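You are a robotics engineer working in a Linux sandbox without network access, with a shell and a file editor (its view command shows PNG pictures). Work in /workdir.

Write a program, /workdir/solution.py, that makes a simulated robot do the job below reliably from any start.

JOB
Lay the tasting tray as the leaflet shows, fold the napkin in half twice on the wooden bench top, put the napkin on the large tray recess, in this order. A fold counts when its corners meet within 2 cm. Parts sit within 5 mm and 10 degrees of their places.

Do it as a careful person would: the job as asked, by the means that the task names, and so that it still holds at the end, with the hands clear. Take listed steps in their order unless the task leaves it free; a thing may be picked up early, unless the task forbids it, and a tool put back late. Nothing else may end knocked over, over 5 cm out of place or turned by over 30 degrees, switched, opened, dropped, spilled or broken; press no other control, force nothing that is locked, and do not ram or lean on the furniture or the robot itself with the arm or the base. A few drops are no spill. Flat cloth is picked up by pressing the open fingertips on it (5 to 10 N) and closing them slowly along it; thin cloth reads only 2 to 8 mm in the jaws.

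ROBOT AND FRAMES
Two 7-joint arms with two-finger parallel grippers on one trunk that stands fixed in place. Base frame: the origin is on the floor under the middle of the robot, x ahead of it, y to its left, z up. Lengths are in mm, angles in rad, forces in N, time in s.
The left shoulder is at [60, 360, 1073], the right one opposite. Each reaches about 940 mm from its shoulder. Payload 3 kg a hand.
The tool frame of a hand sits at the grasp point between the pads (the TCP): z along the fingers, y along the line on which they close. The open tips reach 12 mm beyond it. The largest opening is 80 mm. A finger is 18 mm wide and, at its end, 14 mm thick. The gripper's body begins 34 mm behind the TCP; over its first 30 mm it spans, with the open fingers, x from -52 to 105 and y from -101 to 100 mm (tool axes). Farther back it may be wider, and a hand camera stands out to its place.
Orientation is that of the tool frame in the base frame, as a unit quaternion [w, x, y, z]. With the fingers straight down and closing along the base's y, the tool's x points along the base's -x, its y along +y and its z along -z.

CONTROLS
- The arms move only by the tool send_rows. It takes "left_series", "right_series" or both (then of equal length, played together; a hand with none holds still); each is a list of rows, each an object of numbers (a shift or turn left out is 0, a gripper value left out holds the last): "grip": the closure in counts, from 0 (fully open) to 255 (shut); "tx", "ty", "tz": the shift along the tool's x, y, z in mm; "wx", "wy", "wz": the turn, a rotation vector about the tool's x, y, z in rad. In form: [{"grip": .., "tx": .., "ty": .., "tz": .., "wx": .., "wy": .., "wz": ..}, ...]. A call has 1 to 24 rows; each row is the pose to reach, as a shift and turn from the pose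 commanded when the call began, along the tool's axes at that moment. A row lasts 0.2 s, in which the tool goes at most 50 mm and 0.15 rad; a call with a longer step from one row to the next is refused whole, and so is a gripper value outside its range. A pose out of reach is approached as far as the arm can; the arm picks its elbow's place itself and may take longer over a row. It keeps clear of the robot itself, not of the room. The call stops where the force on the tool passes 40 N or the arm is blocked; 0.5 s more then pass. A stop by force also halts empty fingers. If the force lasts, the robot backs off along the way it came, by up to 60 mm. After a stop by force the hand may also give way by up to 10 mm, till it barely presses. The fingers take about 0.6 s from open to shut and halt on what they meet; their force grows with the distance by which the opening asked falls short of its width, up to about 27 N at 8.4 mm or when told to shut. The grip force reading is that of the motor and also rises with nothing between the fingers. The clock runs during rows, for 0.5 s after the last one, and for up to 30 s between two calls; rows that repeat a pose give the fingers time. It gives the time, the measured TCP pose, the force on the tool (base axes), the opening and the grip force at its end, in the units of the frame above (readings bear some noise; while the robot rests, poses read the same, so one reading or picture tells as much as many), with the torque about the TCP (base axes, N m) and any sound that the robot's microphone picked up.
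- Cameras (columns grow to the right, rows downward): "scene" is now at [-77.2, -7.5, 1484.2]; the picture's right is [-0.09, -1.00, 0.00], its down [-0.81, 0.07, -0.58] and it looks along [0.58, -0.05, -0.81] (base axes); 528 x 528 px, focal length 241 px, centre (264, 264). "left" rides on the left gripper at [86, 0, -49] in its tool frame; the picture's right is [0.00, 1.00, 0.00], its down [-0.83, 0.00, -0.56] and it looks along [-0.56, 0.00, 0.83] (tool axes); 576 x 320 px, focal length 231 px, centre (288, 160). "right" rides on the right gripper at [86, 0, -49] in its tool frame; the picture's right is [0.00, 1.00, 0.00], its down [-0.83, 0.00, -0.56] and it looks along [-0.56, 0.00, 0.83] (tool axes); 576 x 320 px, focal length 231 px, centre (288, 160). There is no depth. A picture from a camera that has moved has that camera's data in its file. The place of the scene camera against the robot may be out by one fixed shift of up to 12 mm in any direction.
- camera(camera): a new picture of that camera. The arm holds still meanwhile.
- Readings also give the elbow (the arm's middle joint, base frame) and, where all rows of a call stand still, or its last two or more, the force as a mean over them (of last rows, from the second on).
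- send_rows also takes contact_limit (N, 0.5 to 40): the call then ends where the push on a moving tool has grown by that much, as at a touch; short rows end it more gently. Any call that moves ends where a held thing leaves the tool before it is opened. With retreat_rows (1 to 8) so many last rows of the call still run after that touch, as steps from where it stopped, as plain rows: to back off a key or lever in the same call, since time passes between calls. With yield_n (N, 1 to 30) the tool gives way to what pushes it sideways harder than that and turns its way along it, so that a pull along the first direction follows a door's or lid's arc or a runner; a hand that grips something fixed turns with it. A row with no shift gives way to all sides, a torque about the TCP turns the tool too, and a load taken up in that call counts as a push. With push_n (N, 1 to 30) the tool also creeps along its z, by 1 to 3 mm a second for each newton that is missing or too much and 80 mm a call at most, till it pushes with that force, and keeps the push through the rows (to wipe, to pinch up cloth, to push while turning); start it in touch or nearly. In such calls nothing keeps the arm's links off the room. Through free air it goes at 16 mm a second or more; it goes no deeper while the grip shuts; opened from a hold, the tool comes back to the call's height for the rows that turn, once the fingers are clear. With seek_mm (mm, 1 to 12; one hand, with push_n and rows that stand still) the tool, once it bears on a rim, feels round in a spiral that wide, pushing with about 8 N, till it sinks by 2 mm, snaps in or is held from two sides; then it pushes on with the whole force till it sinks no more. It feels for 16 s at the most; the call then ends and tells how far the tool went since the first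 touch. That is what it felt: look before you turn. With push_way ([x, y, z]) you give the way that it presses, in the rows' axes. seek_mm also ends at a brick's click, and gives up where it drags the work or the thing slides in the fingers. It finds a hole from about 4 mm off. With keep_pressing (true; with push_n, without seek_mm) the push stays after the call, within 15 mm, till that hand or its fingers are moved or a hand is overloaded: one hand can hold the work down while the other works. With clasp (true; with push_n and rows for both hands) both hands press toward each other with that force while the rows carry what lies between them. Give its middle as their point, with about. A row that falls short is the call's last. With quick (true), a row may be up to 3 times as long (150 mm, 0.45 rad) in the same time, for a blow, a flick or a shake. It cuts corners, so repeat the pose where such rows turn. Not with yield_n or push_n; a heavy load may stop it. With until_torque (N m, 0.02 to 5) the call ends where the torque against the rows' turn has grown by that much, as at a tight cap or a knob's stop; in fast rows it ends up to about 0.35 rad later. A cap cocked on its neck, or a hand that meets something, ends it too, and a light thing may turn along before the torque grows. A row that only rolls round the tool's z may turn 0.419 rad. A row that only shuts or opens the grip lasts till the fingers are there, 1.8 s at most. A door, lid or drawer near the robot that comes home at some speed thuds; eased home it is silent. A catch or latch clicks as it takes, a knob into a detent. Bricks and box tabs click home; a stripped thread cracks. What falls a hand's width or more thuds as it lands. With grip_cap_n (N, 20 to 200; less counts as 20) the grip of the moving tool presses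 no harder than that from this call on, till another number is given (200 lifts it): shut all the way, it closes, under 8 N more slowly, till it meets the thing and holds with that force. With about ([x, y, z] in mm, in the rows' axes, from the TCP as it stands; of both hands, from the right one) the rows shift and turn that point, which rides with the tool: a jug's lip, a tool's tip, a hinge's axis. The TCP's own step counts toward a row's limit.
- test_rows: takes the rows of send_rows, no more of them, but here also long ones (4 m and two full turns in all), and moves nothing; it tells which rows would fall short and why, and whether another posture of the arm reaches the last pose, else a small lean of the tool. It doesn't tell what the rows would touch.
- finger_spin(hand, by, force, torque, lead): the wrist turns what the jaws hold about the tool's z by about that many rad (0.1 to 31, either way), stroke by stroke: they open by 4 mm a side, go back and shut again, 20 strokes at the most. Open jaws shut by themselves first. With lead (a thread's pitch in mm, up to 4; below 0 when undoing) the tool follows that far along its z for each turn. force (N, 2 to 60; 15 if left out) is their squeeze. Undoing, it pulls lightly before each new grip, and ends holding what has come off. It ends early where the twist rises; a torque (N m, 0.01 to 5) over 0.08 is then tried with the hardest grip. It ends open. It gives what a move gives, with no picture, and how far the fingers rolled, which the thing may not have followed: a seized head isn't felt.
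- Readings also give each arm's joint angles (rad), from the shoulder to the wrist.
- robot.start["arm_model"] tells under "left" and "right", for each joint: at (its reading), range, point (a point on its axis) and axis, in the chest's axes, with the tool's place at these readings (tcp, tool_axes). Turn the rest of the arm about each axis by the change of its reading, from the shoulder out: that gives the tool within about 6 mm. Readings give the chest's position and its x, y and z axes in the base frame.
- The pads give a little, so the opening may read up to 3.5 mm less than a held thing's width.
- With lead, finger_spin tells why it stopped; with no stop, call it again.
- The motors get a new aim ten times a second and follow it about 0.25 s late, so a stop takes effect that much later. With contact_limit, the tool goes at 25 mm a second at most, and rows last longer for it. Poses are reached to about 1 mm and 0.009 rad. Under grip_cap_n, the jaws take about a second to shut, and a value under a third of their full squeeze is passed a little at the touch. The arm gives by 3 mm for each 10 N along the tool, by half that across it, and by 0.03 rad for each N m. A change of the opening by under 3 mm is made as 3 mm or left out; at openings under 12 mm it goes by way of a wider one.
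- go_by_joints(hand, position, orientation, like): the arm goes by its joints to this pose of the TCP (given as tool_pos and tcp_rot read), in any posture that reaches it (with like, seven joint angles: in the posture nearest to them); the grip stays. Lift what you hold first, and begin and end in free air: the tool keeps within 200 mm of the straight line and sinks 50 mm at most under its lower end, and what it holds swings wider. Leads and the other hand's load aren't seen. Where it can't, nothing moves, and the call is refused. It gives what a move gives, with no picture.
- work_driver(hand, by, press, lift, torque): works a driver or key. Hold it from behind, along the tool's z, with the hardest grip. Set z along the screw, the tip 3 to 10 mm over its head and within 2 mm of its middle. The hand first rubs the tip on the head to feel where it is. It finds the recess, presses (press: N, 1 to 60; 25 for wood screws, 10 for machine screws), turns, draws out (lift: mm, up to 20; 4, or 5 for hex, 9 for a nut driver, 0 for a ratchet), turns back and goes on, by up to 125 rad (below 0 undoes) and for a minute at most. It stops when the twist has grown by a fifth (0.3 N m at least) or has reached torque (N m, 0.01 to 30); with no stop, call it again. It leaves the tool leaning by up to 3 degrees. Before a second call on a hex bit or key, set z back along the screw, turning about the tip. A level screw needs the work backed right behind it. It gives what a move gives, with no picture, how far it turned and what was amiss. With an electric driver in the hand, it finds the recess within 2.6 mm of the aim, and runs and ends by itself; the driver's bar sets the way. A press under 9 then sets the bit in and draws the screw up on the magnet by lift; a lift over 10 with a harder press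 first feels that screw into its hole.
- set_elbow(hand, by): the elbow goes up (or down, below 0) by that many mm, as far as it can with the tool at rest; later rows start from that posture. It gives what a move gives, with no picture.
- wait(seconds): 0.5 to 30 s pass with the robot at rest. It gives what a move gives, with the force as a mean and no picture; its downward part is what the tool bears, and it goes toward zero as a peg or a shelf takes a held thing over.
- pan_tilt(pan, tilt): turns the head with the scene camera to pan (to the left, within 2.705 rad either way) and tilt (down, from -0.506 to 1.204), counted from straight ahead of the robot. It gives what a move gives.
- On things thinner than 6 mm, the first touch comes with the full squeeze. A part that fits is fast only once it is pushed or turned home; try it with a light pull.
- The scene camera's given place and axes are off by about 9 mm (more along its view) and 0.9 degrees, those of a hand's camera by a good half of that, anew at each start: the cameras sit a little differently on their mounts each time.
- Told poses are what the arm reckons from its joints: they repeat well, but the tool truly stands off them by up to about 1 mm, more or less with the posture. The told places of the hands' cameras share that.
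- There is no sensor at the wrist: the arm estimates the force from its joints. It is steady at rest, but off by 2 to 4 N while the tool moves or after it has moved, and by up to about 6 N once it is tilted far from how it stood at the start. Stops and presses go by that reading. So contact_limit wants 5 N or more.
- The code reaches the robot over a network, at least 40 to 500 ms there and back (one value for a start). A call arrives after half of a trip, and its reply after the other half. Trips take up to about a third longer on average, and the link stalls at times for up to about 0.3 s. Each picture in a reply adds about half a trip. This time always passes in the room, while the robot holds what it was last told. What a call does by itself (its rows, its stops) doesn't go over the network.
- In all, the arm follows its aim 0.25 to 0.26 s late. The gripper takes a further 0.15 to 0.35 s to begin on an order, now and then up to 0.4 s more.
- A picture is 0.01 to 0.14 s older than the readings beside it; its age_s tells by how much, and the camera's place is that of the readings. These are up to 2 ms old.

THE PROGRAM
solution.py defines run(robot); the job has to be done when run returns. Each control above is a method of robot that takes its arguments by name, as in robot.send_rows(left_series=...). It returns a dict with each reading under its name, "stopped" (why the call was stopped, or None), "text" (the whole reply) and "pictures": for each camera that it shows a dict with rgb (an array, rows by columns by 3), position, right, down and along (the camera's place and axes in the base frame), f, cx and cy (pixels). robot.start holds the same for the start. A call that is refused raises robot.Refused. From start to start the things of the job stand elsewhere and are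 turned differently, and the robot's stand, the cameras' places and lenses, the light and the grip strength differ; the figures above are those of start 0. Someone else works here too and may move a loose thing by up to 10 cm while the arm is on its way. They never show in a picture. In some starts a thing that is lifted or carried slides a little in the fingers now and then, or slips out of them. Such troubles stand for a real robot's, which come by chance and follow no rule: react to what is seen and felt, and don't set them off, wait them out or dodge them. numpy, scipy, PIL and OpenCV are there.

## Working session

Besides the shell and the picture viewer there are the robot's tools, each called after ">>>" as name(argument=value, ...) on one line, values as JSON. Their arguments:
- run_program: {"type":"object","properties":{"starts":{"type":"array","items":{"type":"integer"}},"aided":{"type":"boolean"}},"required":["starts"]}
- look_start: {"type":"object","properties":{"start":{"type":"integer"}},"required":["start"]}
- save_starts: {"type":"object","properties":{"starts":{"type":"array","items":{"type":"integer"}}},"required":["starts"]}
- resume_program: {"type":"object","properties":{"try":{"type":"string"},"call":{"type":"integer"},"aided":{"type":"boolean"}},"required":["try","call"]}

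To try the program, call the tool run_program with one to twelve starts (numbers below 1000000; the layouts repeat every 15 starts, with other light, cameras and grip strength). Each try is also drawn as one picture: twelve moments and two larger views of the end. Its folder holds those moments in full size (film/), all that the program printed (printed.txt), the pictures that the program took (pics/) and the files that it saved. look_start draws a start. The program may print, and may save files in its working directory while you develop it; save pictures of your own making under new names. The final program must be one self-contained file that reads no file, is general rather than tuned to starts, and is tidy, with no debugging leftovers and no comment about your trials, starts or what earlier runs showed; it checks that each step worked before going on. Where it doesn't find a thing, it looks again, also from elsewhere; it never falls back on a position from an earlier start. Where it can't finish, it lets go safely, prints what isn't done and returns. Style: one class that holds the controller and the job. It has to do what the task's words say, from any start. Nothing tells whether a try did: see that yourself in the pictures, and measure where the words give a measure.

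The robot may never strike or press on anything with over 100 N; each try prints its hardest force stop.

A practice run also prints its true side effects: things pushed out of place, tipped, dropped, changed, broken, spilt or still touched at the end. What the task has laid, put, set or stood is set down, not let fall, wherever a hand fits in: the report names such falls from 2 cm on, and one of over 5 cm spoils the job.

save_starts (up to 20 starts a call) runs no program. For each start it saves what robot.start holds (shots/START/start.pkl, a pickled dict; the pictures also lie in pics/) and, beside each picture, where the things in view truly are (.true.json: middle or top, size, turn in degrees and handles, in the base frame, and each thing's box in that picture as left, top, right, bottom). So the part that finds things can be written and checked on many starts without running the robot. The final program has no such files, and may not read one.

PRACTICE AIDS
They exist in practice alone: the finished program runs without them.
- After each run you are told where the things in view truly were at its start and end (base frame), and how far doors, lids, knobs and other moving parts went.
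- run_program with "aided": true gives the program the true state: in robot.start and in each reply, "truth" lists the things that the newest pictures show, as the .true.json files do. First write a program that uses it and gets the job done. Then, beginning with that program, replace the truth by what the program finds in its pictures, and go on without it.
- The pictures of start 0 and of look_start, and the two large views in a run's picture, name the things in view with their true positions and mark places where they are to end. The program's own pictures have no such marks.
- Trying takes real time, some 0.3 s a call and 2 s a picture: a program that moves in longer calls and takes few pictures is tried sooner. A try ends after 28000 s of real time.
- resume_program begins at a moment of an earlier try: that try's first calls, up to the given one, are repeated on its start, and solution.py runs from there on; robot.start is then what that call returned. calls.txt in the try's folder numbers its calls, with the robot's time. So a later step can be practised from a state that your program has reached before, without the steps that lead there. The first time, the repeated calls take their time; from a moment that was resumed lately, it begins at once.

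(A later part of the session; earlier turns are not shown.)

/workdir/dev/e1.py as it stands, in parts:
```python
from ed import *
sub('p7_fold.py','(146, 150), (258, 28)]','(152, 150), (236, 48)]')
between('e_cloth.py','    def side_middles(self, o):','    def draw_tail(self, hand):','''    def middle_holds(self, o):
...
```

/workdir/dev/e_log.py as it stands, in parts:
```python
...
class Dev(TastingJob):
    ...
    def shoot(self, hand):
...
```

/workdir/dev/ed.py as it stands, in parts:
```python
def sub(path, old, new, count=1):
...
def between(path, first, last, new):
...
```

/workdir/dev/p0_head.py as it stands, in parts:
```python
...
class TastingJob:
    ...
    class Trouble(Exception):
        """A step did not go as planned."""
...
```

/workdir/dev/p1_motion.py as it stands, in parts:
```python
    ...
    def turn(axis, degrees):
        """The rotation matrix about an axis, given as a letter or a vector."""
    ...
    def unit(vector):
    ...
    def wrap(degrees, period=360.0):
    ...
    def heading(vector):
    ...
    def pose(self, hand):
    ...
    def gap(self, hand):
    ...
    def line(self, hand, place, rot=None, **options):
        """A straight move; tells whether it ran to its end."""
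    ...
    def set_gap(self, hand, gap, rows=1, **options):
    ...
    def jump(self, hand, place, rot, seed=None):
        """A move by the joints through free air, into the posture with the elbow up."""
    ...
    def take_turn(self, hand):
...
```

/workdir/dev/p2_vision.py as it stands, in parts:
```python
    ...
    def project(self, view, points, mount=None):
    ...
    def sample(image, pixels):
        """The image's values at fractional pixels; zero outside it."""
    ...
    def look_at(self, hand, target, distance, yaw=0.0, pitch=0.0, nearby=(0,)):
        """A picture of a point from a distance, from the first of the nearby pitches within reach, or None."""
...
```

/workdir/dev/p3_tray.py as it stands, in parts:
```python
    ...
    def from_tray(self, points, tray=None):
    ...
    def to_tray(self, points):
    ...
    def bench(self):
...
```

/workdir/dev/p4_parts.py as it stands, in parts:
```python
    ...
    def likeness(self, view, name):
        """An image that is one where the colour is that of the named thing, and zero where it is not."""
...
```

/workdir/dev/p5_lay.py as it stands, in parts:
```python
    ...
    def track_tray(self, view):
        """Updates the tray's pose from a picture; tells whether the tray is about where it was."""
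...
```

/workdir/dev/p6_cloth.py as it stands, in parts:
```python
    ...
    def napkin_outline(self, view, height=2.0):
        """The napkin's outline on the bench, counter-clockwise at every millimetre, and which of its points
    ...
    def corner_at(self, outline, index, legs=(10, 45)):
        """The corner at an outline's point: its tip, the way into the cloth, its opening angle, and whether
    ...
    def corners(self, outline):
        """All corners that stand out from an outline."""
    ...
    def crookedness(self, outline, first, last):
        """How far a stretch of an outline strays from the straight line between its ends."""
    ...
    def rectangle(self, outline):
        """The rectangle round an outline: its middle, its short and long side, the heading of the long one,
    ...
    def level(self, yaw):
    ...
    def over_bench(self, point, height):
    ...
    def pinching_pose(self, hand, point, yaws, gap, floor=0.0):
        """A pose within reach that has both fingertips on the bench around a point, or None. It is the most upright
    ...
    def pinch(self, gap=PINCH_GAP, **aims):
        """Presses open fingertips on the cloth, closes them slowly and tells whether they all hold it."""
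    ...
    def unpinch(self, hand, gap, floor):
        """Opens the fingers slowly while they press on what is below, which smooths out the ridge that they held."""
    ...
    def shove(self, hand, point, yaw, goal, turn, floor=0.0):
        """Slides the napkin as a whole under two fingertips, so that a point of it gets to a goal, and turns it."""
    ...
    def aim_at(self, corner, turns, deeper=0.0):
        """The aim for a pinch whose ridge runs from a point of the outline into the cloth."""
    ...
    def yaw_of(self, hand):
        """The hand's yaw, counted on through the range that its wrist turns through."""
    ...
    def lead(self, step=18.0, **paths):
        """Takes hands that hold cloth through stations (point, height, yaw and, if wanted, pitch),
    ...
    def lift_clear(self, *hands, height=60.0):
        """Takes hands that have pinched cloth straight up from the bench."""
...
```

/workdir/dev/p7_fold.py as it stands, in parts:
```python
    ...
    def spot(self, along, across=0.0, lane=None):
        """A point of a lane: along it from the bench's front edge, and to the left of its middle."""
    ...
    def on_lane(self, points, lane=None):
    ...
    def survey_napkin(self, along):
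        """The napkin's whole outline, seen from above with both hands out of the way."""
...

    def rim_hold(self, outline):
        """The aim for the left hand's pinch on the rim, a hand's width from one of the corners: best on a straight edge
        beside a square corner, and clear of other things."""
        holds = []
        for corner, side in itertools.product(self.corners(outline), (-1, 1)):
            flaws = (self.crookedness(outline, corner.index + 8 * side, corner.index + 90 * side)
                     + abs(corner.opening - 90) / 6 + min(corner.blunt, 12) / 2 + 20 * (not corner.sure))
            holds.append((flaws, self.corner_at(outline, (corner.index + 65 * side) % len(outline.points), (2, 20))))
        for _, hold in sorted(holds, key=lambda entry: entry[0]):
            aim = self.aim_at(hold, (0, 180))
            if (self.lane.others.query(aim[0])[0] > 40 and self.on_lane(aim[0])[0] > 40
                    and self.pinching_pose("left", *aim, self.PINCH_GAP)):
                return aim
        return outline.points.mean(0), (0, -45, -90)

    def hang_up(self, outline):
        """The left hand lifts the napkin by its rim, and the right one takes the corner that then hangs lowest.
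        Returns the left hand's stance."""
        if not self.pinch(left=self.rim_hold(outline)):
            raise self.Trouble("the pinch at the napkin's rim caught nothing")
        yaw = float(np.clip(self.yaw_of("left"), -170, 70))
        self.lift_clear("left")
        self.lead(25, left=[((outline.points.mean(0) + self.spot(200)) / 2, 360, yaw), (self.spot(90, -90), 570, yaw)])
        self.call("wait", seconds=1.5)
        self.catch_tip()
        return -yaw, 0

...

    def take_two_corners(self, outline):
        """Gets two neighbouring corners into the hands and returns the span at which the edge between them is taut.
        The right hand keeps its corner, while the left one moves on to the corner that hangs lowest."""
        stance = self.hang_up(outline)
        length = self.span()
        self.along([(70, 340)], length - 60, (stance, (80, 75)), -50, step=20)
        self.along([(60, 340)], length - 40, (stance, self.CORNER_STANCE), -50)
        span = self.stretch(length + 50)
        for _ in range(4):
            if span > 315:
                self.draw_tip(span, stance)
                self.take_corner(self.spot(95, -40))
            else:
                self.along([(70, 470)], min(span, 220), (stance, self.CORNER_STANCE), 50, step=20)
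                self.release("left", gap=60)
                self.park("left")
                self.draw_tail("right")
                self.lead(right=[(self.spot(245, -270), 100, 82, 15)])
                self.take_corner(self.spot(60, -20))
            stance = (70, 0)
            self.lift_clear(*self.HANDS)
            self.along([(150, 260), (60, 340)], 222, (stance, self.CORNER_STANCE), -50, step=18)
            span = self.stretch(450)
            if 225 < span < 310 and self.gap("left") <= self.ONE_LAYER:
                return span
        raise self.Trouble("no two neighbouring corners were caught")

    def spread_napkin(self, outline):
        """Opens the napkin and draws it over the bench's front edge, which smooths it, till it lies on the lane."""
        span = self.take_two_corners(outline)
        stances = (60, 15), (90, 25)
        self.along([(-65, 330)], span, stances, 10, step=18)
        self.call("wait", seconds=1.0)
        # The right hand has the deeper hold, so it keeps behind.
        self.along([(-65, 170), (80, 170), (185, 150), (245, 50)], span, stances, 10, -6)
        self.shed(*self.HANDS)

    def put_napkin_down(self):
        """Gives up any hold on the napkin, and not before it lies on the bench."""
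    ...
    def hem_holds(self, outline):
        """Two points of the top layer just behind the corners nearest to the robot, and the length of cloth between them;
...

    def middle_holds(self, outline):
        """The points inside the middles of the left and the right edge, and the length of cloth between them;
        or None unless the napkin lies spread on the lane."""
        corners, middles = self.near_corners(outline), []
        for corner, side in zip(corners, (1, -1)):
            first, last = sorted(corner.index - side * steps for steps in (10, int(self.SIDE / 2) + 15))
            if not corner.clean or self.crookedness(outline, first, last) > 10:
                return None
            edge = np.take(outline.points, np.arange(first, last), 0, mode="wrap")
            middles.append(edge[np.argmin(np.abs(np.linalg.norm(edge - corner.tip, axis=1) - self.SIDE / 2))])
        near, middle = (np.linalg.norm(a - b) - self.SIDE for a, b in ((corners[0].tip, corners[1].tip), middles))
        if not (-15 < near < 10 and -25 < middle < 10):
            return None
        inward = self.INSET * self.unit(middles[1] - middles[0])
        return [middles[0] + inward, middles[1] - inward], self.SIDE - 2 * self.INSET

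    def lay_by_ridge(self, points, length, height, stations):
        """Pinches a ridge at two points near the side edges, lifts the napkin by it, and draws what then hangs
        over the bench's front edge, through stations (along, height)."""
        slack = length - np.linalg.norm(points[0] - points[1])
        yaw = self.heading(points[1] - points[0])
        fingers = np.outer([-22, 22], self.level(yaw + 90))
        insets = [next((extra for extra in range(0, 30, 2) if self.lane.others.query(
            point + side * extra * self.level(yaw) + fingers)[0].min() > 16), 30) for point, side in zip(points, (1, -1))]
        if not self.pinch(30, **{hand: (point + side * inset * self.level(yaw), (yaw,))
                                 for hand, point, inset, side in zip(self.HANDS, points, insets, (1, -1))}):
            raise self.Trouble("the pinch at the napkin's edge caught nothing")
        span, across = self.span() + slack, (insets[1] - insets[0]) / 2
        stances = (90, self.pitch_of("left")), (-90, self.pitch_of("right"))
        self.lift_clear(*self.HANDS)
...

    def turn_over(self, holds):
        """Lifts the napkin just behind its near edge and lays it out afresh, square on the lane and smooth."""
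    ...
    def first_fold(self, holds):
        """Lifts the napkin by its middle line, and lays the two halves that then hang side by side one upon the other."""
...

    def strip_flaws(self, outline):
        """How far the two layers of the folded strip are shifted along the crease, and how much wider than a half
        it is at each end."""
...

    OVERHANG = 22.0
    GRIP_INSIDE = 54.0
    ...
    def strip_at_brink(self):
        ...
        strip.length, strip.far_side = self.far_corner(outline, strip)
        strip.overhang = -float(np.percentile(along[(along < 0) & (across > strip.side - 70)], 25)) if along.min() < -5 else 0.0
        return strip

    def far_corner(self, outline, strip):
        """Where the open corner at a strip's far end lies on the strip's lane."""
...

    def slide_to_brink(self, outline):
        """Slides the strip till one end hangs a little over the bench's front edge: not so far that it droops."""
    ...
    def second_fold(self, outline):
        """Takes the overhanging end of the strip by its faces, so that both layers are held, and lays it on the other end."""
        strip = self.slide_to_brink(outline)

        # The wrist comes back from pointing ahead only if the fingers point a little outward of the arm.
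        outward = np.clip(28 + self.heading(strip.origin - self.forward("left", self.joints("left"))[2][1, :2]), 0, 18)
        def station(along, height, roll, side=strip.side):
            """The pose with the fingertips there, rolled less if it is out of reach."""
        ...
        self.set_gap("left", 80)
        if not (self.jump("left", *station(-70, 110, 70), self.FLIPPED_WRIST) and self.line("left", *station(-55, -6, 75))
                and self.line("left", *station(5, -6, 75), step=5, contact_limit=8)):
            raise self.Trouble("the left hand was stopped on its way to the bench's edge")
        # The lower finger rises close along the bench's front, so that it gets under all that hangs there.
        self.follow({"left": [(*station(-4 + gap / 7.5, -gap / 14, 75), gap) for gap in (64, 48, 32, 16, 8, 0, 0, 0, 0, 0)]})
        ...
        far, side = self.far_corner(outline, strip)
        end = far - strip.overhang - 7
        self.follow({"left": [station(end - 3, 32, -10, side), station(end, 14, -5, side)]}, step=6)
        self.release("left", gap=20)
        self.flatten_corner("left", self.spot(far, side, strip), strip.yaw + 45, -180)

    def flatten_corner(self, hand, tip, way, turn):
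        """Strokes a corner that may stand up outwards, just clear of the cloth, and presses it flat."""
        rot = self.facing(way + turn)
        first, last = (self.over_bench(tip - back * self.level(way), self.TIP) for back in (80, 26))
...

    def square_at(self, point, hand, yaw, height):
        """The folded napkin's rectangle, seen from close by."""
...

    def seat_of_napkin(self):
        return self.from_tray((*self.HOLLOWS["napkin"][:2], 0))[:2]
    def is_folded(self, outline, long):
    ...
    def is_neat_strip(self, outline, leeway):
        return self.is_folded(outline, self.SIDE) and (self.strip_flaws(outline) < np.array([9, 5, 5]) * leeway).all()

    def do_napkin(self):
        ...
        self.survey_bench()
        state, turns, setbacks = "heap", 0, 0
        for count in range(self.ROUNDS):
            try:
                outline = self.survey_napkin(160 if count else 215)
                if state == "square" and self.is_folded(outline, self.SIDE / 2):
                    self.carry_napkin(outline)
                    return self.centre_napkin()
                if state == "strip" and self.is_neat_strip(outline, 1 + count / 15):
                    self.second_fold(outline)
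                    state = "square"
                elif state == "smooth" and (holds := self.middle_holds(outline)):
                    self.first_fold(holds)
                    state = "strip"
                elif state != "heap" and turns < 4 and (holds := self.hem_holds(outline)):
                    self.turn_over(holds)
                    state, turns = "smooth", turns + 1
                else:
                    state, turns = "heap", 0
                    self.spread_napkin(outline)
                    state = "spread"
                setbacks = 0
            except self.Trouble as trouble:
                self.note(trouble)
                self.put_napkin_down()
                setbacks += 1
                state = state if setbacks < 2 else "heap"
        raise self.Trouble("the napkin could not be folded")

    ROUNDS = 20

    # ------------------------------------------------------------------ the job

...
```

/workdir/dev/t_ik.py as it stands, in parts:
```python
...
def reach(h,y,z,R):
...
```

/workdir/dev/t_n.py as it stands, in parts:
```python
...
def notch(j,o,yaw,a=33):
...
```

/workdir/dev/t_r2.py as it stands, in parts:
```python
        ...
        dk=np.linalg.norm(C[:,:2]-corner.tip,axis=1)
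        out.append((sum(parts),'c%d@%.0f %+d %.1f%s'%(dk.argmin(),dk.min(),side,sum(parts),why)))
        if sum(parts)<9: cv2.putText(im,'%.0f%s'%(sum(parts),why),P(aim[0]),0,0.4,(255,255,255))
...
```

View /tmp/a.png

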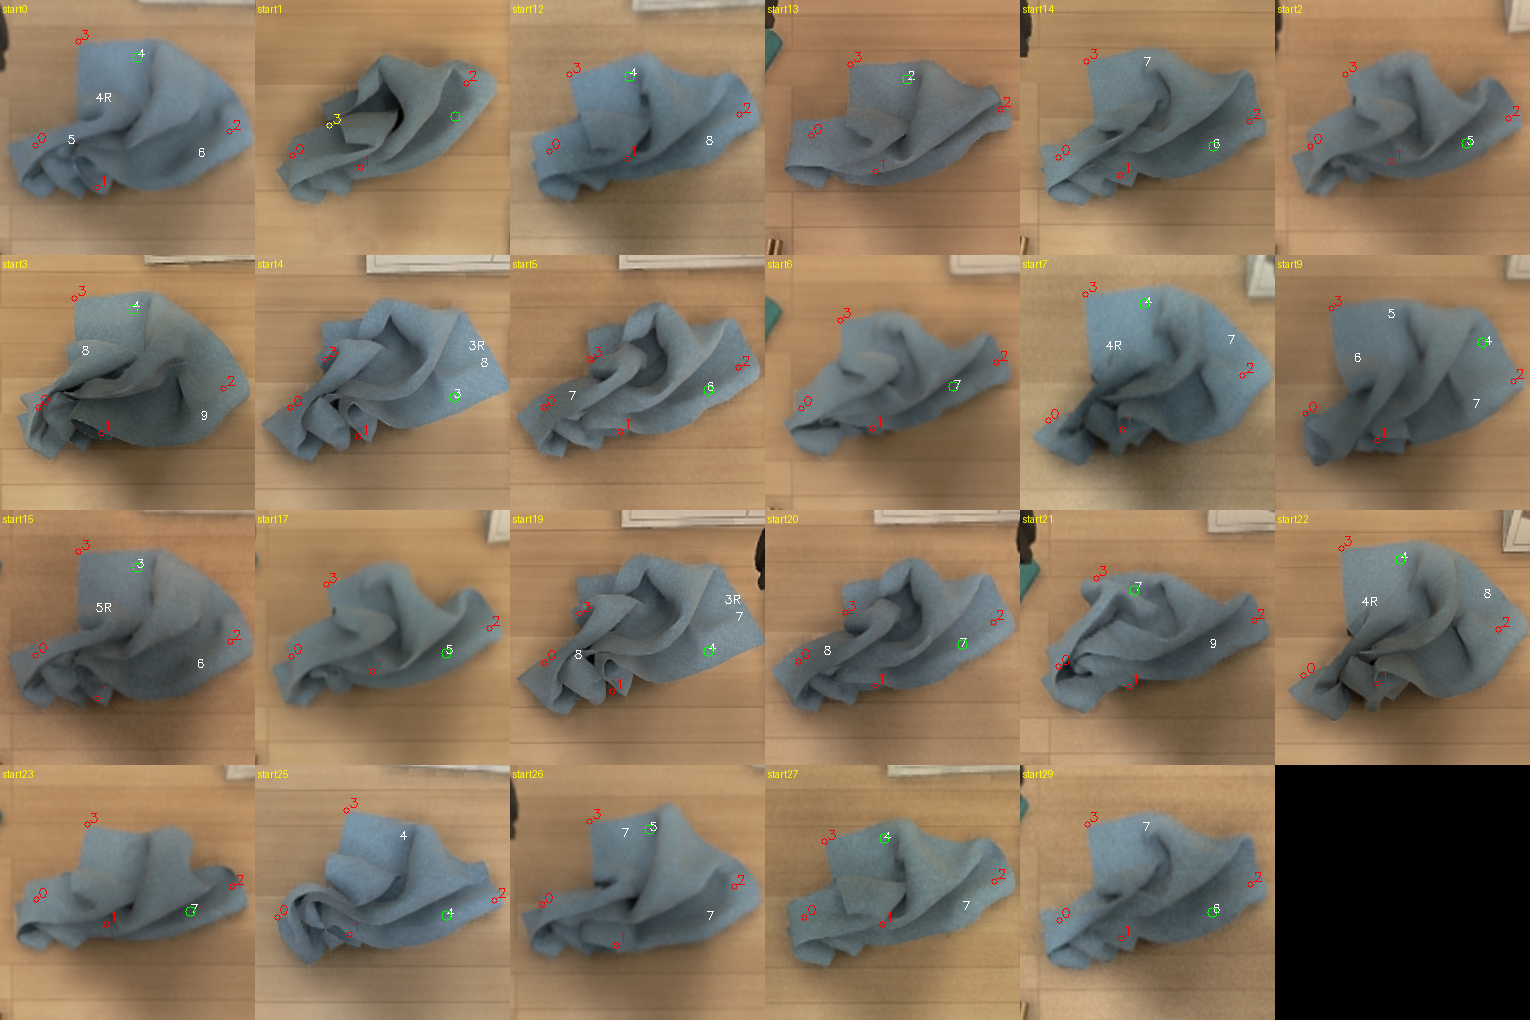

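```bash
cd /workdir/dev; sed -e 's/parts=(j.crookedness.*/parts=(j.crookedness(o, corner.index + 6 * side, corner.index + 62 * side), abs(corner.opening - 90) \/ 6, min(corner.blunt, 8)*1.0, 20 * (not corner.sure), 4*(side>0))/' -e "s/'c%d@%.0f %+d %.1f%s'%(dk.argmin(),dk.min(),side,sum(parts),why)/'c%d@%.0f %+d %.1f%s (%.1f %.0f %.1f %.1f)'%(dk.argmin(),dk.min(),side,sum(parts),why,parts[0],corner.opening,corner.blunt,j.crookedness(o, corner.index - 5 * side, corner.index - 45 * side))/" -e 's/\[:4\]/[:3]/' t_r2.py > t_r3.py; python3 t_r3.py 053 054
```

```text
start0 ['c0@29 -1 2.9 (1.4 92 1.2 0.8)', 'c3@6 -1 4.2 (1.0 97 2.0 1.4)', 'c2@31 -1 7.3 (1.3 101 4.2 2.5)']
start1 ['c2@103 -1 9.5 (2.8 113 2.7 2.3)', 'c2@32 -1 13.6 (3.5 77 10.6 2.0)', 'c2@103 +1 15.1 (4.4 113 2.7 0.8)']
start12 ['c3@3 -1 5.1 (1.7 93 3.0 1.0)', 'c0@22 -1 7.8R (4.3 110 0.1 2.6)', 'c0@53 -1 10.6 (3.4 102 5.3 8.3)']
start13 ['c3@3 -1 3.9 (0.9 92 2.8 0.8)', 'c0@24 -1 8.1 (4.0 102 2.0 2.2)', 'c0@55 -1 11.2 (4.7 97 5.5 2.5)']
start14 ['c3@1 -1 4.1 (1.2 91 2.8 0.5)', 'c2@56 -1 6.3R (3.1 96 2.2 3.2)', 'c3@1 +1 7.3 (0.4 91 2.8 1.1)']
start2 ['c3@9 -1 6.5 (1.5 118 0.3 8.8)', 'c2@18 -1 7.2 (2.1 92 4.8 2.3)', 'c2@53 -1 9.4R (3.9 92 5.2 4.5)']
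start3 ['c3@2 -1 4.5 (0.7 94 3.1 1.0)', 'c2@34 -1 9.0 (2.4 98 5.2 2.2)', 'c2@34 +1 12.8 (2.2 98 5.2 0.9)']
start4 ['c2@5 -1 3.0 (1.3 85 0.8 0.4)', 'c2@5 +1 6.9R (1.1 85 0.8 0.7)', 'c2@109 -1 8.5 (1.0 123 1.9 2.6)']
start5 ['c2@58 -1 5.6R (0.8 101 3.0 2.4)', 'c0@33 -1 5.8 (3.1 91 2.5 1.4)', 'c2@28 -1 8.6 (3.0 96 4.6 1.1)']
start6 ['c3@6 -1 5.7 (2.4 107 0.5 3.9)', 'c2@26 -1 9.9 (2.5 82 6.0 1.9)', 'c2@36 -1 11.2 (7.4 90 3.8 4.3)']
start7 ['c3@3 -1 6.1 (1.5 91 4.4 1.5)', 'c1@61 -1 6.7 (3.8 100 1.2 9.8)', 'c2@37 -1 9.5 (2.6 96 5.9 3.1)']
start9 ['c2@12 -1 4.0 (1.4 102 0.6 0.9)', 'c3@1 -1 5.5 (1.9 93 3.2 1.1)', 'c2@12 +1 8.2 (1.6 102 0.6 2.1)']
start15 ['c3@5 -1 3.7 (0.9 97 1.8 1.4)', 'c2@33 -1 8.2 (1.5 96 5.7 3.2)', 'c3@5 +1 8.8R (1.9 97 1.8 1.0)']
start17 ['c3@7 -1 5.3 (1.1 115 0.1 9.1)', 'c2@17 -1 6.8 (1.4 91 5.2 3.2)', 'c2@53 -1 9.7R (4.0 90 5.7 3.6)']
start19 ['c2@4 -1 4.0 (1.4 84 1.6 0.5)', 'c2@108 -1 7.4 (1.3 123 0.6 2.2)', 'c2@4 +1 7.5R (1.0 84 1.6 0.5)']
start20 ['c2@57 -1 6.2R (1.2 101 3.2 2.2)', 'c0@32 -1 7.1 (3.6 92 3.1 1.3)', 'c2@30 -1 9.3 (3.1 95 5.4 1.9)']
start21 ['c3@13 -1 6.3 (1.8 102 2.6 9.6)', 'c2@27 -1 8.5 (1.0 83 6.4 1.6)', 'c0@61 -1 11.8 (6.5 113 1.5 4.6)']
start22 ['c3@2 -1 5.0 (1.5 90 3.5 1.0)', 'c3@2 +1 8.6R (1.0 90 3.5 1.2)', 'c2@39 -1 10.3 (2.9 97 6.2 3.6)']
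start23 ['c3@2 -1 5.6 (1.6 88 3.7 1.1)', 'c2@30 -1 9.3 (0.7 80 6.8 3.3)', 'c0@20 -1 10.1 (2.7 133 0.3 5.5)']
start25 ['c3@2 -1 4.7 (1.2 91 3.4 0.9)', 'c2@11 -1 6.0 (2.2 84 2.7 3.5)', 'c1@60 -1 9.0 (5.8 106 0.6 5.5)']
start26 ['c3@5 -1 4.7 (1.3 91 3.2 1.1)', 'c2@39 -1 8.2 (0.9 92 6.9 4.3)', 'c3@100 -1 8.6 (3.9 108 1.7 2.1)']
start27 ['c3@0 -1 5.0 (1.2 92 3.5 1.3)', 'c0@24 -1 7.7R (4.2 109 0.4 2.6)', 'c0@52 -1 10.0 (3.2 104 4.5 7.4)']
start29 ['c3@4 -1 4.9 (1.1 92 3.5 0.9)', 'c2@56 -1 5.4R (3.1 95 1.5 3.0)', 'c2@21 -1 8.0 (4.2 102 1.8 1.2)']
```

```bash
cd /workdir/runs; grep -h -A1 -B3 "SHORT" 054_start22/log.txt | cut -c1-330; grep -h "lane" 054*/log.txt | head -12; grep -h "SHORT" 053*/log.txt | cut -c1-250; cat ../dev/fake2.py
```

```text
492 MARK hem [[72, 166], [24, -89]] 246,140,23 232,-123,20 -20,-107,-1 38,187,20
510 touch [(np.float64(2.1), 1.6), (np.float64(1.9), 0.8)]
518 pinch l y-101 p-0 gap 2.0 c3@32; r y260 p-0 gap 2.0 c2@40;
529   SHORT {'left': (array([659.3, 389. , 967.5]), array([ 484.5,  388.3, 1059.6]), array([-0.1,  0.3,  0. ,  2. ,  0. ,  0.9, -1.7])), 'right': (array([636.6, 157.6, 969.1]), array([ 484.5,  131.7, 1059.6]), array([ 0.9,  0.9, -0.3,  1. ,  0.2,  1.3,  0. ]))}
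529 NOTE a hand that held the napkin was stopped
534   SHORT {'right': (array([ 643.4,  142.2, 1016.3]), array([ 630.8,  172.5, 1021.6]), array([ 0.8,  0.8, -0.2,  1. ,  0.2,  1.3, -0. ]))}
542 STEP draw_tail left
283 lane [549.5 214. ] -0.0
256 lane [548.6 212. ] 0.3
278 lane [549. 163.] -0.0
252 lane [550. 114.] -0.0
401 lane [550. 213.] -0.0
326 lane [549.5 263. ] -0.0
355 lane [549.5 214. ] -0.0
261 lane [549. 213.] -0.0
164 lane [549. 214.] -0.0
171 lane [549.2 164. ] 0.1
289 lane [548. 164.] -0.0
796   SHORT {'left': (array([582.6, 142.2, 882.7]), array([701. , 100.5, 801.3]), array([0.3, 0.4, 0. , 2.1, 0. , 0.8, 0.4]))}
799   SHORT {'left': (array([582.6, 142.6, 886.2]), array([582.6, 142.2, 932.7]), array([0.3, 0.3, 0. , 2.1, 0. , 0.8, 0.4]))}
1034   SHORT {'left': (array([578.7, 143.4, 883.3]), array([611. ,  83.3, 801.3]), array([0.4, 0.3, 0. , 2.1, 0. , 0.8, 0.4]))}
1037   SHORT {'left': (array([578.9, 143.4, 888.8]), array([578.7, 143.4, 933.4]), array([0.4, 0.3, 0. , 2.1, 0. , 0.8, 0.4]))}
789   SHORT {'left': (array([580.7, 142.4, 885. ]), array([660.4,  92.1, 802.1]), array([0.4, 0.3, 0. , 2.1, 0. , 0.8, 0.4]))}
792   SHORT {'left': (array([580.8, 142.7, 893.5]), array([580.7, 142.4, 935. ]), array([0.4, 0.3, 0. , 2.1, 0. , 0.8, 0.4]))}
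924   SHORT {'left': (array([605.9, 133.7, 865.2]), array([716.8, 113.1, 802.1]), array([ 0.3,  0.4,  0.1,  2.1, -0.1,  0.6,  0.3]))}
926   SHORT {'left': (array([605.6, 133.8, 866.7]), array([605.5, 133.6, 915.6]), array([ 0.3,  0.4,  0.1,  2.1, -0.1,  0.6,  0.3]))}
1097   SHORT {'left': (array([665.1, 140.3, 840.2]), array([673.6, 139.9, 801.9]), array([ 0.2,  0.6,  0.1,  1.8, -0.1,  0.7, -0.2]))}
719   SHORT {'left': (array([578.2,  93.5, 885.5]), array([738.6,  69.5, 802.6]), array([0.4, 0.4, 0.1, 2. , 0. , 0.8, 0.4]))}
722   SHORT {'left': (array([578.2,  93.6, 885.5]), array([578.2,  93.6, 935.5]), array([0.4, 0.4, 0.1, 2. , 0. , 0.8, 0.4]))}
866   SHORT {'left': (array([607.4,  52.8, 845.7]), array([567.7,  59.2, 885.6]), array([ 0.4,  0.6,  0.1,  1.9, -0.1,  0.7,  0.2]))}
from fake import *
for run in sys.argv[1:]:
    f=Fake(run); f.lane=pickle.load(open('/workdir/runs/'+run+'/dump.pkl','rb'))['more']['lane']; print(run,f.lane.origin); f.stage=''
    f.take_turn('left')
    f.off=(0,0); f.length=350
    f.rim_hold=lambda o:(f.spot(270,50),(-90,-180))
    tips=iter([(150,-65),(130,-92),(100,-30)])
    def sc(near):
        f.look_at("left", f.over_bench(near, 0), 230, 0, -15, (0, 10, 20, 30, 40)); return f.C(f.spot(*next(tips)),0)
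    f.see_corner=sc
    spans=iter([290,400,340,270,260])
    def st(most):
        (l,R),r=f.pose('left'),f.pose('right')[0]; f.line('left',r+f.unit(l-r)*next(spans),R); print(' stretch'); return f.span()
    f.stretch=st
    f.spread_napkin(N(points=np.array([f.spot(280,0)])))
    for name,al in (('turn_over',110),('first_fold',172)):
        print(name); f.take_turn('left'); lc=f.lift_clear
        def l2(*h,**k): print('   pitch',[round(f.pitch_of(x)) for x in h],f.joints('right').round(2)); J.lift_clear(f,*h,**k)
        f.lift_clear=l2
        getattr(f,name)(([f.spot(al,131*s) for s in(1,-1)],263)); print('   end',[(f.on_lane(f.pose(h)[0][:2]).round(),round(f.pose(h)[0][2]-790),round(np.degrees(np.arccos(-f.pose(h)[1][2,2])))) for h in f.HANDS])
```

```bash
cd /workdir/dev; cp p6_cloth.py old10_p6.txt; cp p7_fold.py old10_p7.txt; cat > x1.py <<'E'
from ed import *
P='p7_fold.py'
between(P,'    def rim_hold(self, outline):','    def hang_up(self, outline):','''    def clear_of_others(self, point, yaw):
        """How far the fingers of a pinch stay from the other things on the bench."""
        return self.lane.others.query(point + np.outer([-25, 25], self.level(yaw + 90)))[0].min()

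    def rim_hold(self, outline):
        """The aim for the left hand's pinch on the rim, a hand's width from one of the corners, or None if the napkin is
        out of its reach. Best is a straight edge clockwise of a sharp, square corner: the longer flap then lands on top."""
        holds = []
        for corner, side in itertools.product(self.corners(outline), (-1, 1)):
            flaws = (self.crookedness(outline, corner.index + 6 * side, corner.index + 62 * side)
                     + self.crookedness(outline, corner.index + 8 * side, corner.index + 90 * side) / 5
                     + abs(corner.opening - 90) / 7 + min(corner.blunt, 8) + 20 * (not corner.sure) + 5 * (side > 0))
            holds.append((flaws, self.corner_at(outline, (corner.index + 65 * side) % len(outline.points), (2, 20))))
        aims = [self.aim_at(hold, (0, 180)) for _, hold in sorted(holds, key=lambda entry: entry[0])]
        return next((aim for aim in aims + [(outline.points.mean(0), (0, -45, -90))]
                     if self.clear_of_others(aim[0], aim[1][0]) > 26 and self.on_lane(aim[0])[0] > 40
                     and self.pinching_pose("left", *aim, self.PINCH_GAP)), None)

    def fetch_napkin(self, outline):
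        """The right hand draws the napkin back to the lane."""
        self.take_turn("right")
        if not self.pinch(right=(outline.points.mean(0), (0, 45, -45, 90))):
            raise self.Trouble("the pinch at the napkin caught nothing")
        self.lift_clear("right")
        self.lead(right=[(self.spot(150, -80), 300, self.yaw_of("right"))])
        self.put_napkin_down()

''')
sub(P,'''    def hang_up(self, outline):
        """The left hand lifts the napkin by its rim, and the right one takes the corner that then hangs lowest.
        Returns the left hand's stance."""
        if not self.pinch(left=self.rim_hold(outline)):''','''    def hang_up(self, aim):
        """The left hand lifts the napkin by its rim, and the right one takes the corner that then hangs lowest.
        Returns the left hand's stance."""
        if not self.pinch(left=aim):''')
sub(P,"((outline.points.mean(0) + self.spot(200)) / 2, 360, yaw)","((aim[0] + 2 * self.spot(200)) / 3, 360, yaw)")
sub(P,"def take_two_corners(self, outline):","def take_two_corners(self, aim):")
sub(P,"stance = self.hang_up(outline)","stance = self.hang_up(aim)")
sub(P,"if 225 < span < 310 and","if 212 < span < 335 and")
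sub(P,"def spread_napkin(self, outline):","def spread_napkin(self, aim):")
sub(P,"span = self.take_two_corners(outline)","span = self.take_two_corners(aim)")
sub(P,'''        or None unless the napkin lies spread on the lane."""''','''        or None unless the napkin lies spread on the lane, with no more than its far hem turned over."""''')
sub(P,'''        if not (-15 < near < 10 and -25 < middle < 10):
            return None
        inward = self.INSET * self.unit(middles[1] - middles[0])
        return [middles[0] + inward, middles[1] - inward], self.SIDE - 2 * self.INSET
''','''        inward = self.INSET * self.unit(middles[1] - middles[0])
        points = [middles[0] + inward, middles[1] - inward]
        frame = self.turn("z", self.heading(inward) + 90)[:2, :2]
        beyond = min(along[np.abs(across) < 15].max() for along, across in (((outline.points - p) @ frame).T for p in points))
        if not (-15 < near < 10 and -25 < middle < 10 and beyond > self.SIDE / 2 - self.HEM - 16 * leeway):
            return None
        return points, self.SIDE - 2 * self.INSET
''')
sub(P,"def middle_holds(self, outline):","def middle_holds(self, outline, leeway):")
between(P,"        fingers = np.outer([-22, 22], self.level(yaw + 90))","            raise self.Trouble(\"the pinch at the napkin's edge caught nothing\")",'''        insets = [next((extra for extra in range(0, 30, 2) if self.clear_of_others(point + side * extra * self.level(yaw), yaw) > 16),
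                       30) for point, side in zip(points, (1, -1))]
        # The right wrist is at the end of its range here.
        if not self.pinch(30, left=(points[0] + insets[0] * self.level(yaw), (yaw,)),
                          right=(points[1] - insets[1] * self.level(yaw), (max(yaw, -90),))):
''')
between(P,"    def strip_flaws(self, outline):","    OVERHANG = 22.0",'''    def notch(self, outline, way):
        """How far apart the tips of the layers lie at the corner that points this way, as far as the outline shows them."""
        return float(np.linalg.norm(np.subtract(*(outline.points[np.argmax(outline.points @ self.level(way + side))]
                                                  for side in (-31, 31)))))

    def strip_flaws(self, outline):
        """How far the two layers of the folded strip are shifted along the crease, how much wider than a half it is
        at its ends, and how far apart the tips of its open corners lie."""
        shape = self.rectangle(outline)
        yaw = self.wrap(shape.yaw - 90, 180)
        along, across = ((outline.points - shape.middle) @ self.turn("z", yaw)[:2, :2]).T
        crease = (along > 0) & (np.abs(across) < 110)
        depth = np.polyval(np.polyfit(across[crease], along[crease], 1), across) - along
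        ends = [depth[(side * across > 110) & (depth > 110)] for side in (1, -1)]
        return np.array([np.ptp(across[depth > 110]) - self.SIDE,
                         max(np.percentile(end, 85) if len(end) else np.inf for end in ends) - self.SIDE / 2,
                         max(self.notch(outline, yaw + way) for way in (135, -135))])

''')
sub(P,'''        strip.overhang = -float(np.percentile(along[(along < 0) & (across > strip.side - 70)], 25)) if along.min() < -5 else 0.0
''','''        end = along[(np.abs(across - strip.side + 25) < 17) & (along < 60)]
        strip.overhang = max(-float(np.median(end)), 0.0) if len(end) else 0.0
''')
sub(P,'''    def slide_to_brink(self, outline):''','''    def tail_of(self, strip):
        """The length of cloth beyond the bench's edge. The left hand, which is before that edge, sees how far it droops."""
        view = self.shoot("left")
        cells = np.array([[self.over_bench(self.spot(-strip.overhang, strip.side - inside, strip), -depth)
                           for inside in range(10, 41, 3)] for depth in range(32)])
        cloth = (self.sample(self.likeness(view, "napkin"), self.project(view, cells)) > 0.5).mean(1) > 0.5
        droop = np.argmin(np.r_[cloth, False])
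        return float(np.clip(np.hypot(strip.overhang, droop) + droop / 5, 10, 34))

    def slide_to_brink(self, outline):''')
sub(P,'''and lays it on the other end."""
        strip = self.slide_to_brink(outline)
''','''and lays it on the other end.
        Returns how far apart the corners are then seen to lie."""
        strip = self.slide_to_brink(outline)
''')
sub(P,'''        if not (self.jump("left", *station(-70, 110, 70), self.FLIPPED_WRIST) and self.line("left", *station(-55, -6, 75))
                and self.line("left", *station(5, -6, 75), step=5, contact_limit=8)):
            raise self.Trouble("the left hand was stopped on its way to the bench's edge")
''','''        if not (self.jump("left", *station(-70, 110, 70), self.FLIPPED_WRIST) and self.line("left", *station(-55, -6, 75))):
            raise self.Trouble("the left hand did not get to the bench's edge")
        tail = self.tail_of(strip)
        if not self.line("left", *station(5, -6, 75), step=5, contact_limit=8):
            raise self.Trouble("the left hand was stopped at the bench's edge")
''')
sub(P,"end = far - strip.overhang - 7","end = far - tail - 5")
sub(P,'''strip.yaw + 45, -180)
''','''strip.yaw + 45, -180)
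        outline = self.square_at(self.spot(far - 70, side - 70, strip), "left", 4)
        return max(self.far_corner(outline, strip)[0] - far, self.notch(outline, strip.yaw + 45),
                   2 * (self.rectangle(outline).long - self.SIDE / 2 - 5))
''')
between(P,"    def square_at(self, point, hand, yaw, height):","    def seat_of_napkin(self):",'''    def square_at(self, point, hand, height):
        """The folded napkin's outline, seen from close by."""
        self.set_gap(hand, 80)
        view = self.look_at(hand, self.over_bench(point, height), 250, 0, -10, (0, 10, 20, 30))
        outline = view and self.napkin_outline(view, height)
        if not outline:
            raise self.Trouble("the napkin is not in sight")
        self.track_tray(view)
        return outline

    def turn_square(self, outline):
        """Turns the folded napkin so that its last crease faces the tray, and returns its new outline."""
        square, goal = self.rectangle(outline), self.spot(130, -35)
        self.shove("left", square.middle, -45, goal, 90 - self.wrap(square.yaw, 90))
        return self.square_at(goal, "left", 4)

    def carry_napkin(self, outline):
        """Draws the folded napkin by its last crease into the recess, unless it is there already."""
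        square = self.rectangle(outline)
        self.take_turn("right")
        if np.linalg.norm(square.middle - self.seat_of_napkin()) < 30:
            return
        yaw = self.wrap(square.yaw, 90) - 90
        local = (outline.points - square.middle) @ self.turn("z", yaw)[:2, :2]
        crease = local[np.abs(local[:, 1]) < 12, 0].max()
        for depth in (10, 15, 20):
            if self.pinch(36, right=(square.middle + (crease - depth) * self.level(yaw), yaw - np.arange(0, 41, 10))):
                if self.gap("right") > self.THIN_HOLD or depth == 20:
                    break
                self.unpinch("right", 36, 0.0)
        else:
            raise self.Trouble("the pinch at the folded napkin caught nothing")
        self.lift_clear("right", height=42)
        start = self.to_tray(self.pose("right")[0])[1]
        self.lead(8, right=[(self.from_tray((x, y, 0)), height, self.tray[3] + turn) for x, y, height, turn in (
            (15, 175, 42, -70), (3, 80, 40, -90), (0, 36, 36, -90)) if y < max(start - 20, 40)])
        self.unpinch("right", 36, self.TRAY_BASE)

    def centre_napkin(self):
        """Slides the napkin to the middle of the recess and squares it up there.
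        Returns how far apart its corners are seen to lie."""
        for _ in range(5):
            outline = self.square_at(self.seat_of_napkin(), "right", self.TRAY_BASE + 4)
            if not self.is_folded(outline, self.SIDE / 2):
                return np.inf
            square, goal = self.rectangle(outline), self.seat_of_napkin()
            askew = self.wrap(square.yaw - self.tray[3], 90)
            # The crease at the far side stands higher than the open edges, which makes it seem farther off.
            middle = square.middle - 2.5 * self.level(self.tray[3])
            if np.linalg.norm(goal - middle) < 2.4 and abs(askew) < 5:
                return self.notch(outline, self.tray[3] + askew + 135)
            near = -30 * self.level(self.tray[3])
            self.shove("right", middle + self.turn("z", askew)[:2, :2] @ near, self.tray[3] + askew / 2, goal + near, -askew,
                       self.TRAY_BASE)
        raise self.Trouble("the napkin is not in the middle of the recess")

''')
sub(P,"np.array([9, 5, 5]) * leeway","np.array([12, 3, 13]) * leeway")
between(P,"        state, turns, setbacks = \"heap\", 0, 0","                setbacks = 0\n",'''        state, turns, setbacks = "heap", 0, 0
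        for count in range(self.ROUNDS):
            leeway = 1 + max(count - 6, 0) / 40
            try:
                outline = self.survey_napkin(160 if count else 215)
                if state in ("square", "turned") and self.is_folded(outline, self.SIDE / 2):
                    if state == "square":
                        outline, state = self.turn_square(outline), "turned"
                    self.carry_napkin(outline)
                    if self.centre_napkin() < 20 * leeway:
                        return
                    state = "heap"
                elif state == "strip" and self.is_neat_strip(outline, leeway):
                    state = "square" if self.second_fold(outline) < 17 * leeway else "heap"
                elif state == "smooth" and (holds := self.middle_holds(outline, leeway)):
                    self.first_fold(holds)
                    state = "strip"
                elif state != "heap" and turns < 5 and (holds := self.hem_holds(outline)):
                    self.turn_over(holds)
                    state, turns = "smooth", turns + 1
                elif aim := self.rim_hold(outline):
                    state, turns = "heap", 0
                    self.spread_napkin(aim)
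                    state = "spread"
                else:
                    state = "heap"
                    self.fetch_napkin(outline)
''')
sub(P,"    ROUNDS = 20\n\n","")
sub(P,"    def square_at(self, point, hand, height):","    THIN_HOLD = 1.4\n    ROUNDS = 26\n\n    def square_at(self, point, hand, height):")
E
cat ed.py; python3 x1.py; sed -n '/def do_napkin/,/def note/p' p7_fold.py
```

```text
def sub(path, old, new, count=1):
    s=open(path).read(); assert old in s, (path, old[:60]); open(path,'w').write(s.replace(old,new,count))
def between(path, first, last, new):
    s=open(path).read(); a=s.index(first); b=s.index(last,a) if last else len(s); open(path,'w').write(s[:a]+new+s[b:])
    def do_napkin(self):
        """Works the napkin on, step by step. Each step begins with a look at what the last one has left."""
        for hand in self.HANDS:
            self.set_gap(hand, 80, grip_cap_n=200)
        self.survey_bench()
        state, turns, setbacks = "heap", 0, 0
        for count in range(self.ROUNDS):
            leeway = 1 + max(count - 6, 0) / 40
            try:
                outline = self.survey_napkin(160 if count else 215)
                if state in ("square", "turned") and self.is_folded(outline, self.SIDE / 2):
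                    if state == "square":
                        outline, state = self.turn_square(outline), "turned"
                    self.carry_napkin(outline)
                    if self.centre_napkin() < 20 * leeway:
                        return
                    state = "heap"
                elif state == "strip" and self.is_neat_strip(outline, leeway):
                    state = "square" if self.second_fold(outline) < 17 * leeway else "heap"
                elif state == "smooth" and (holds := self.middle_holds(outline, leeway)):
                    self.first_fold(holds)
                    state = "strip"
                elif state != "heap" and turns < 5 and (holds := self.hem_holds(outline)):
                    self.turn_over(holds)
                    state, turns = "smooth", turns + 1
                elif aim := self.rim_hold(outline):
                    state, turns = "heap", 0
                    self.spread_napkin(aim)
                    state = "spread"
                else:
                    state = "heap"
                    self.fetch_napkin(outline)
                setbacks = 0
            except self.Trouble as trouble:
                self.note(trouble)
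                self.put_napkin_down()
                setbacks += 1
                state = state if setbacks < 2 else "heap"
        raise self.Trouble("the napkin could not be folded")

    # ------------------------------------------------------------------ the job

    def note(self, trouble):
```

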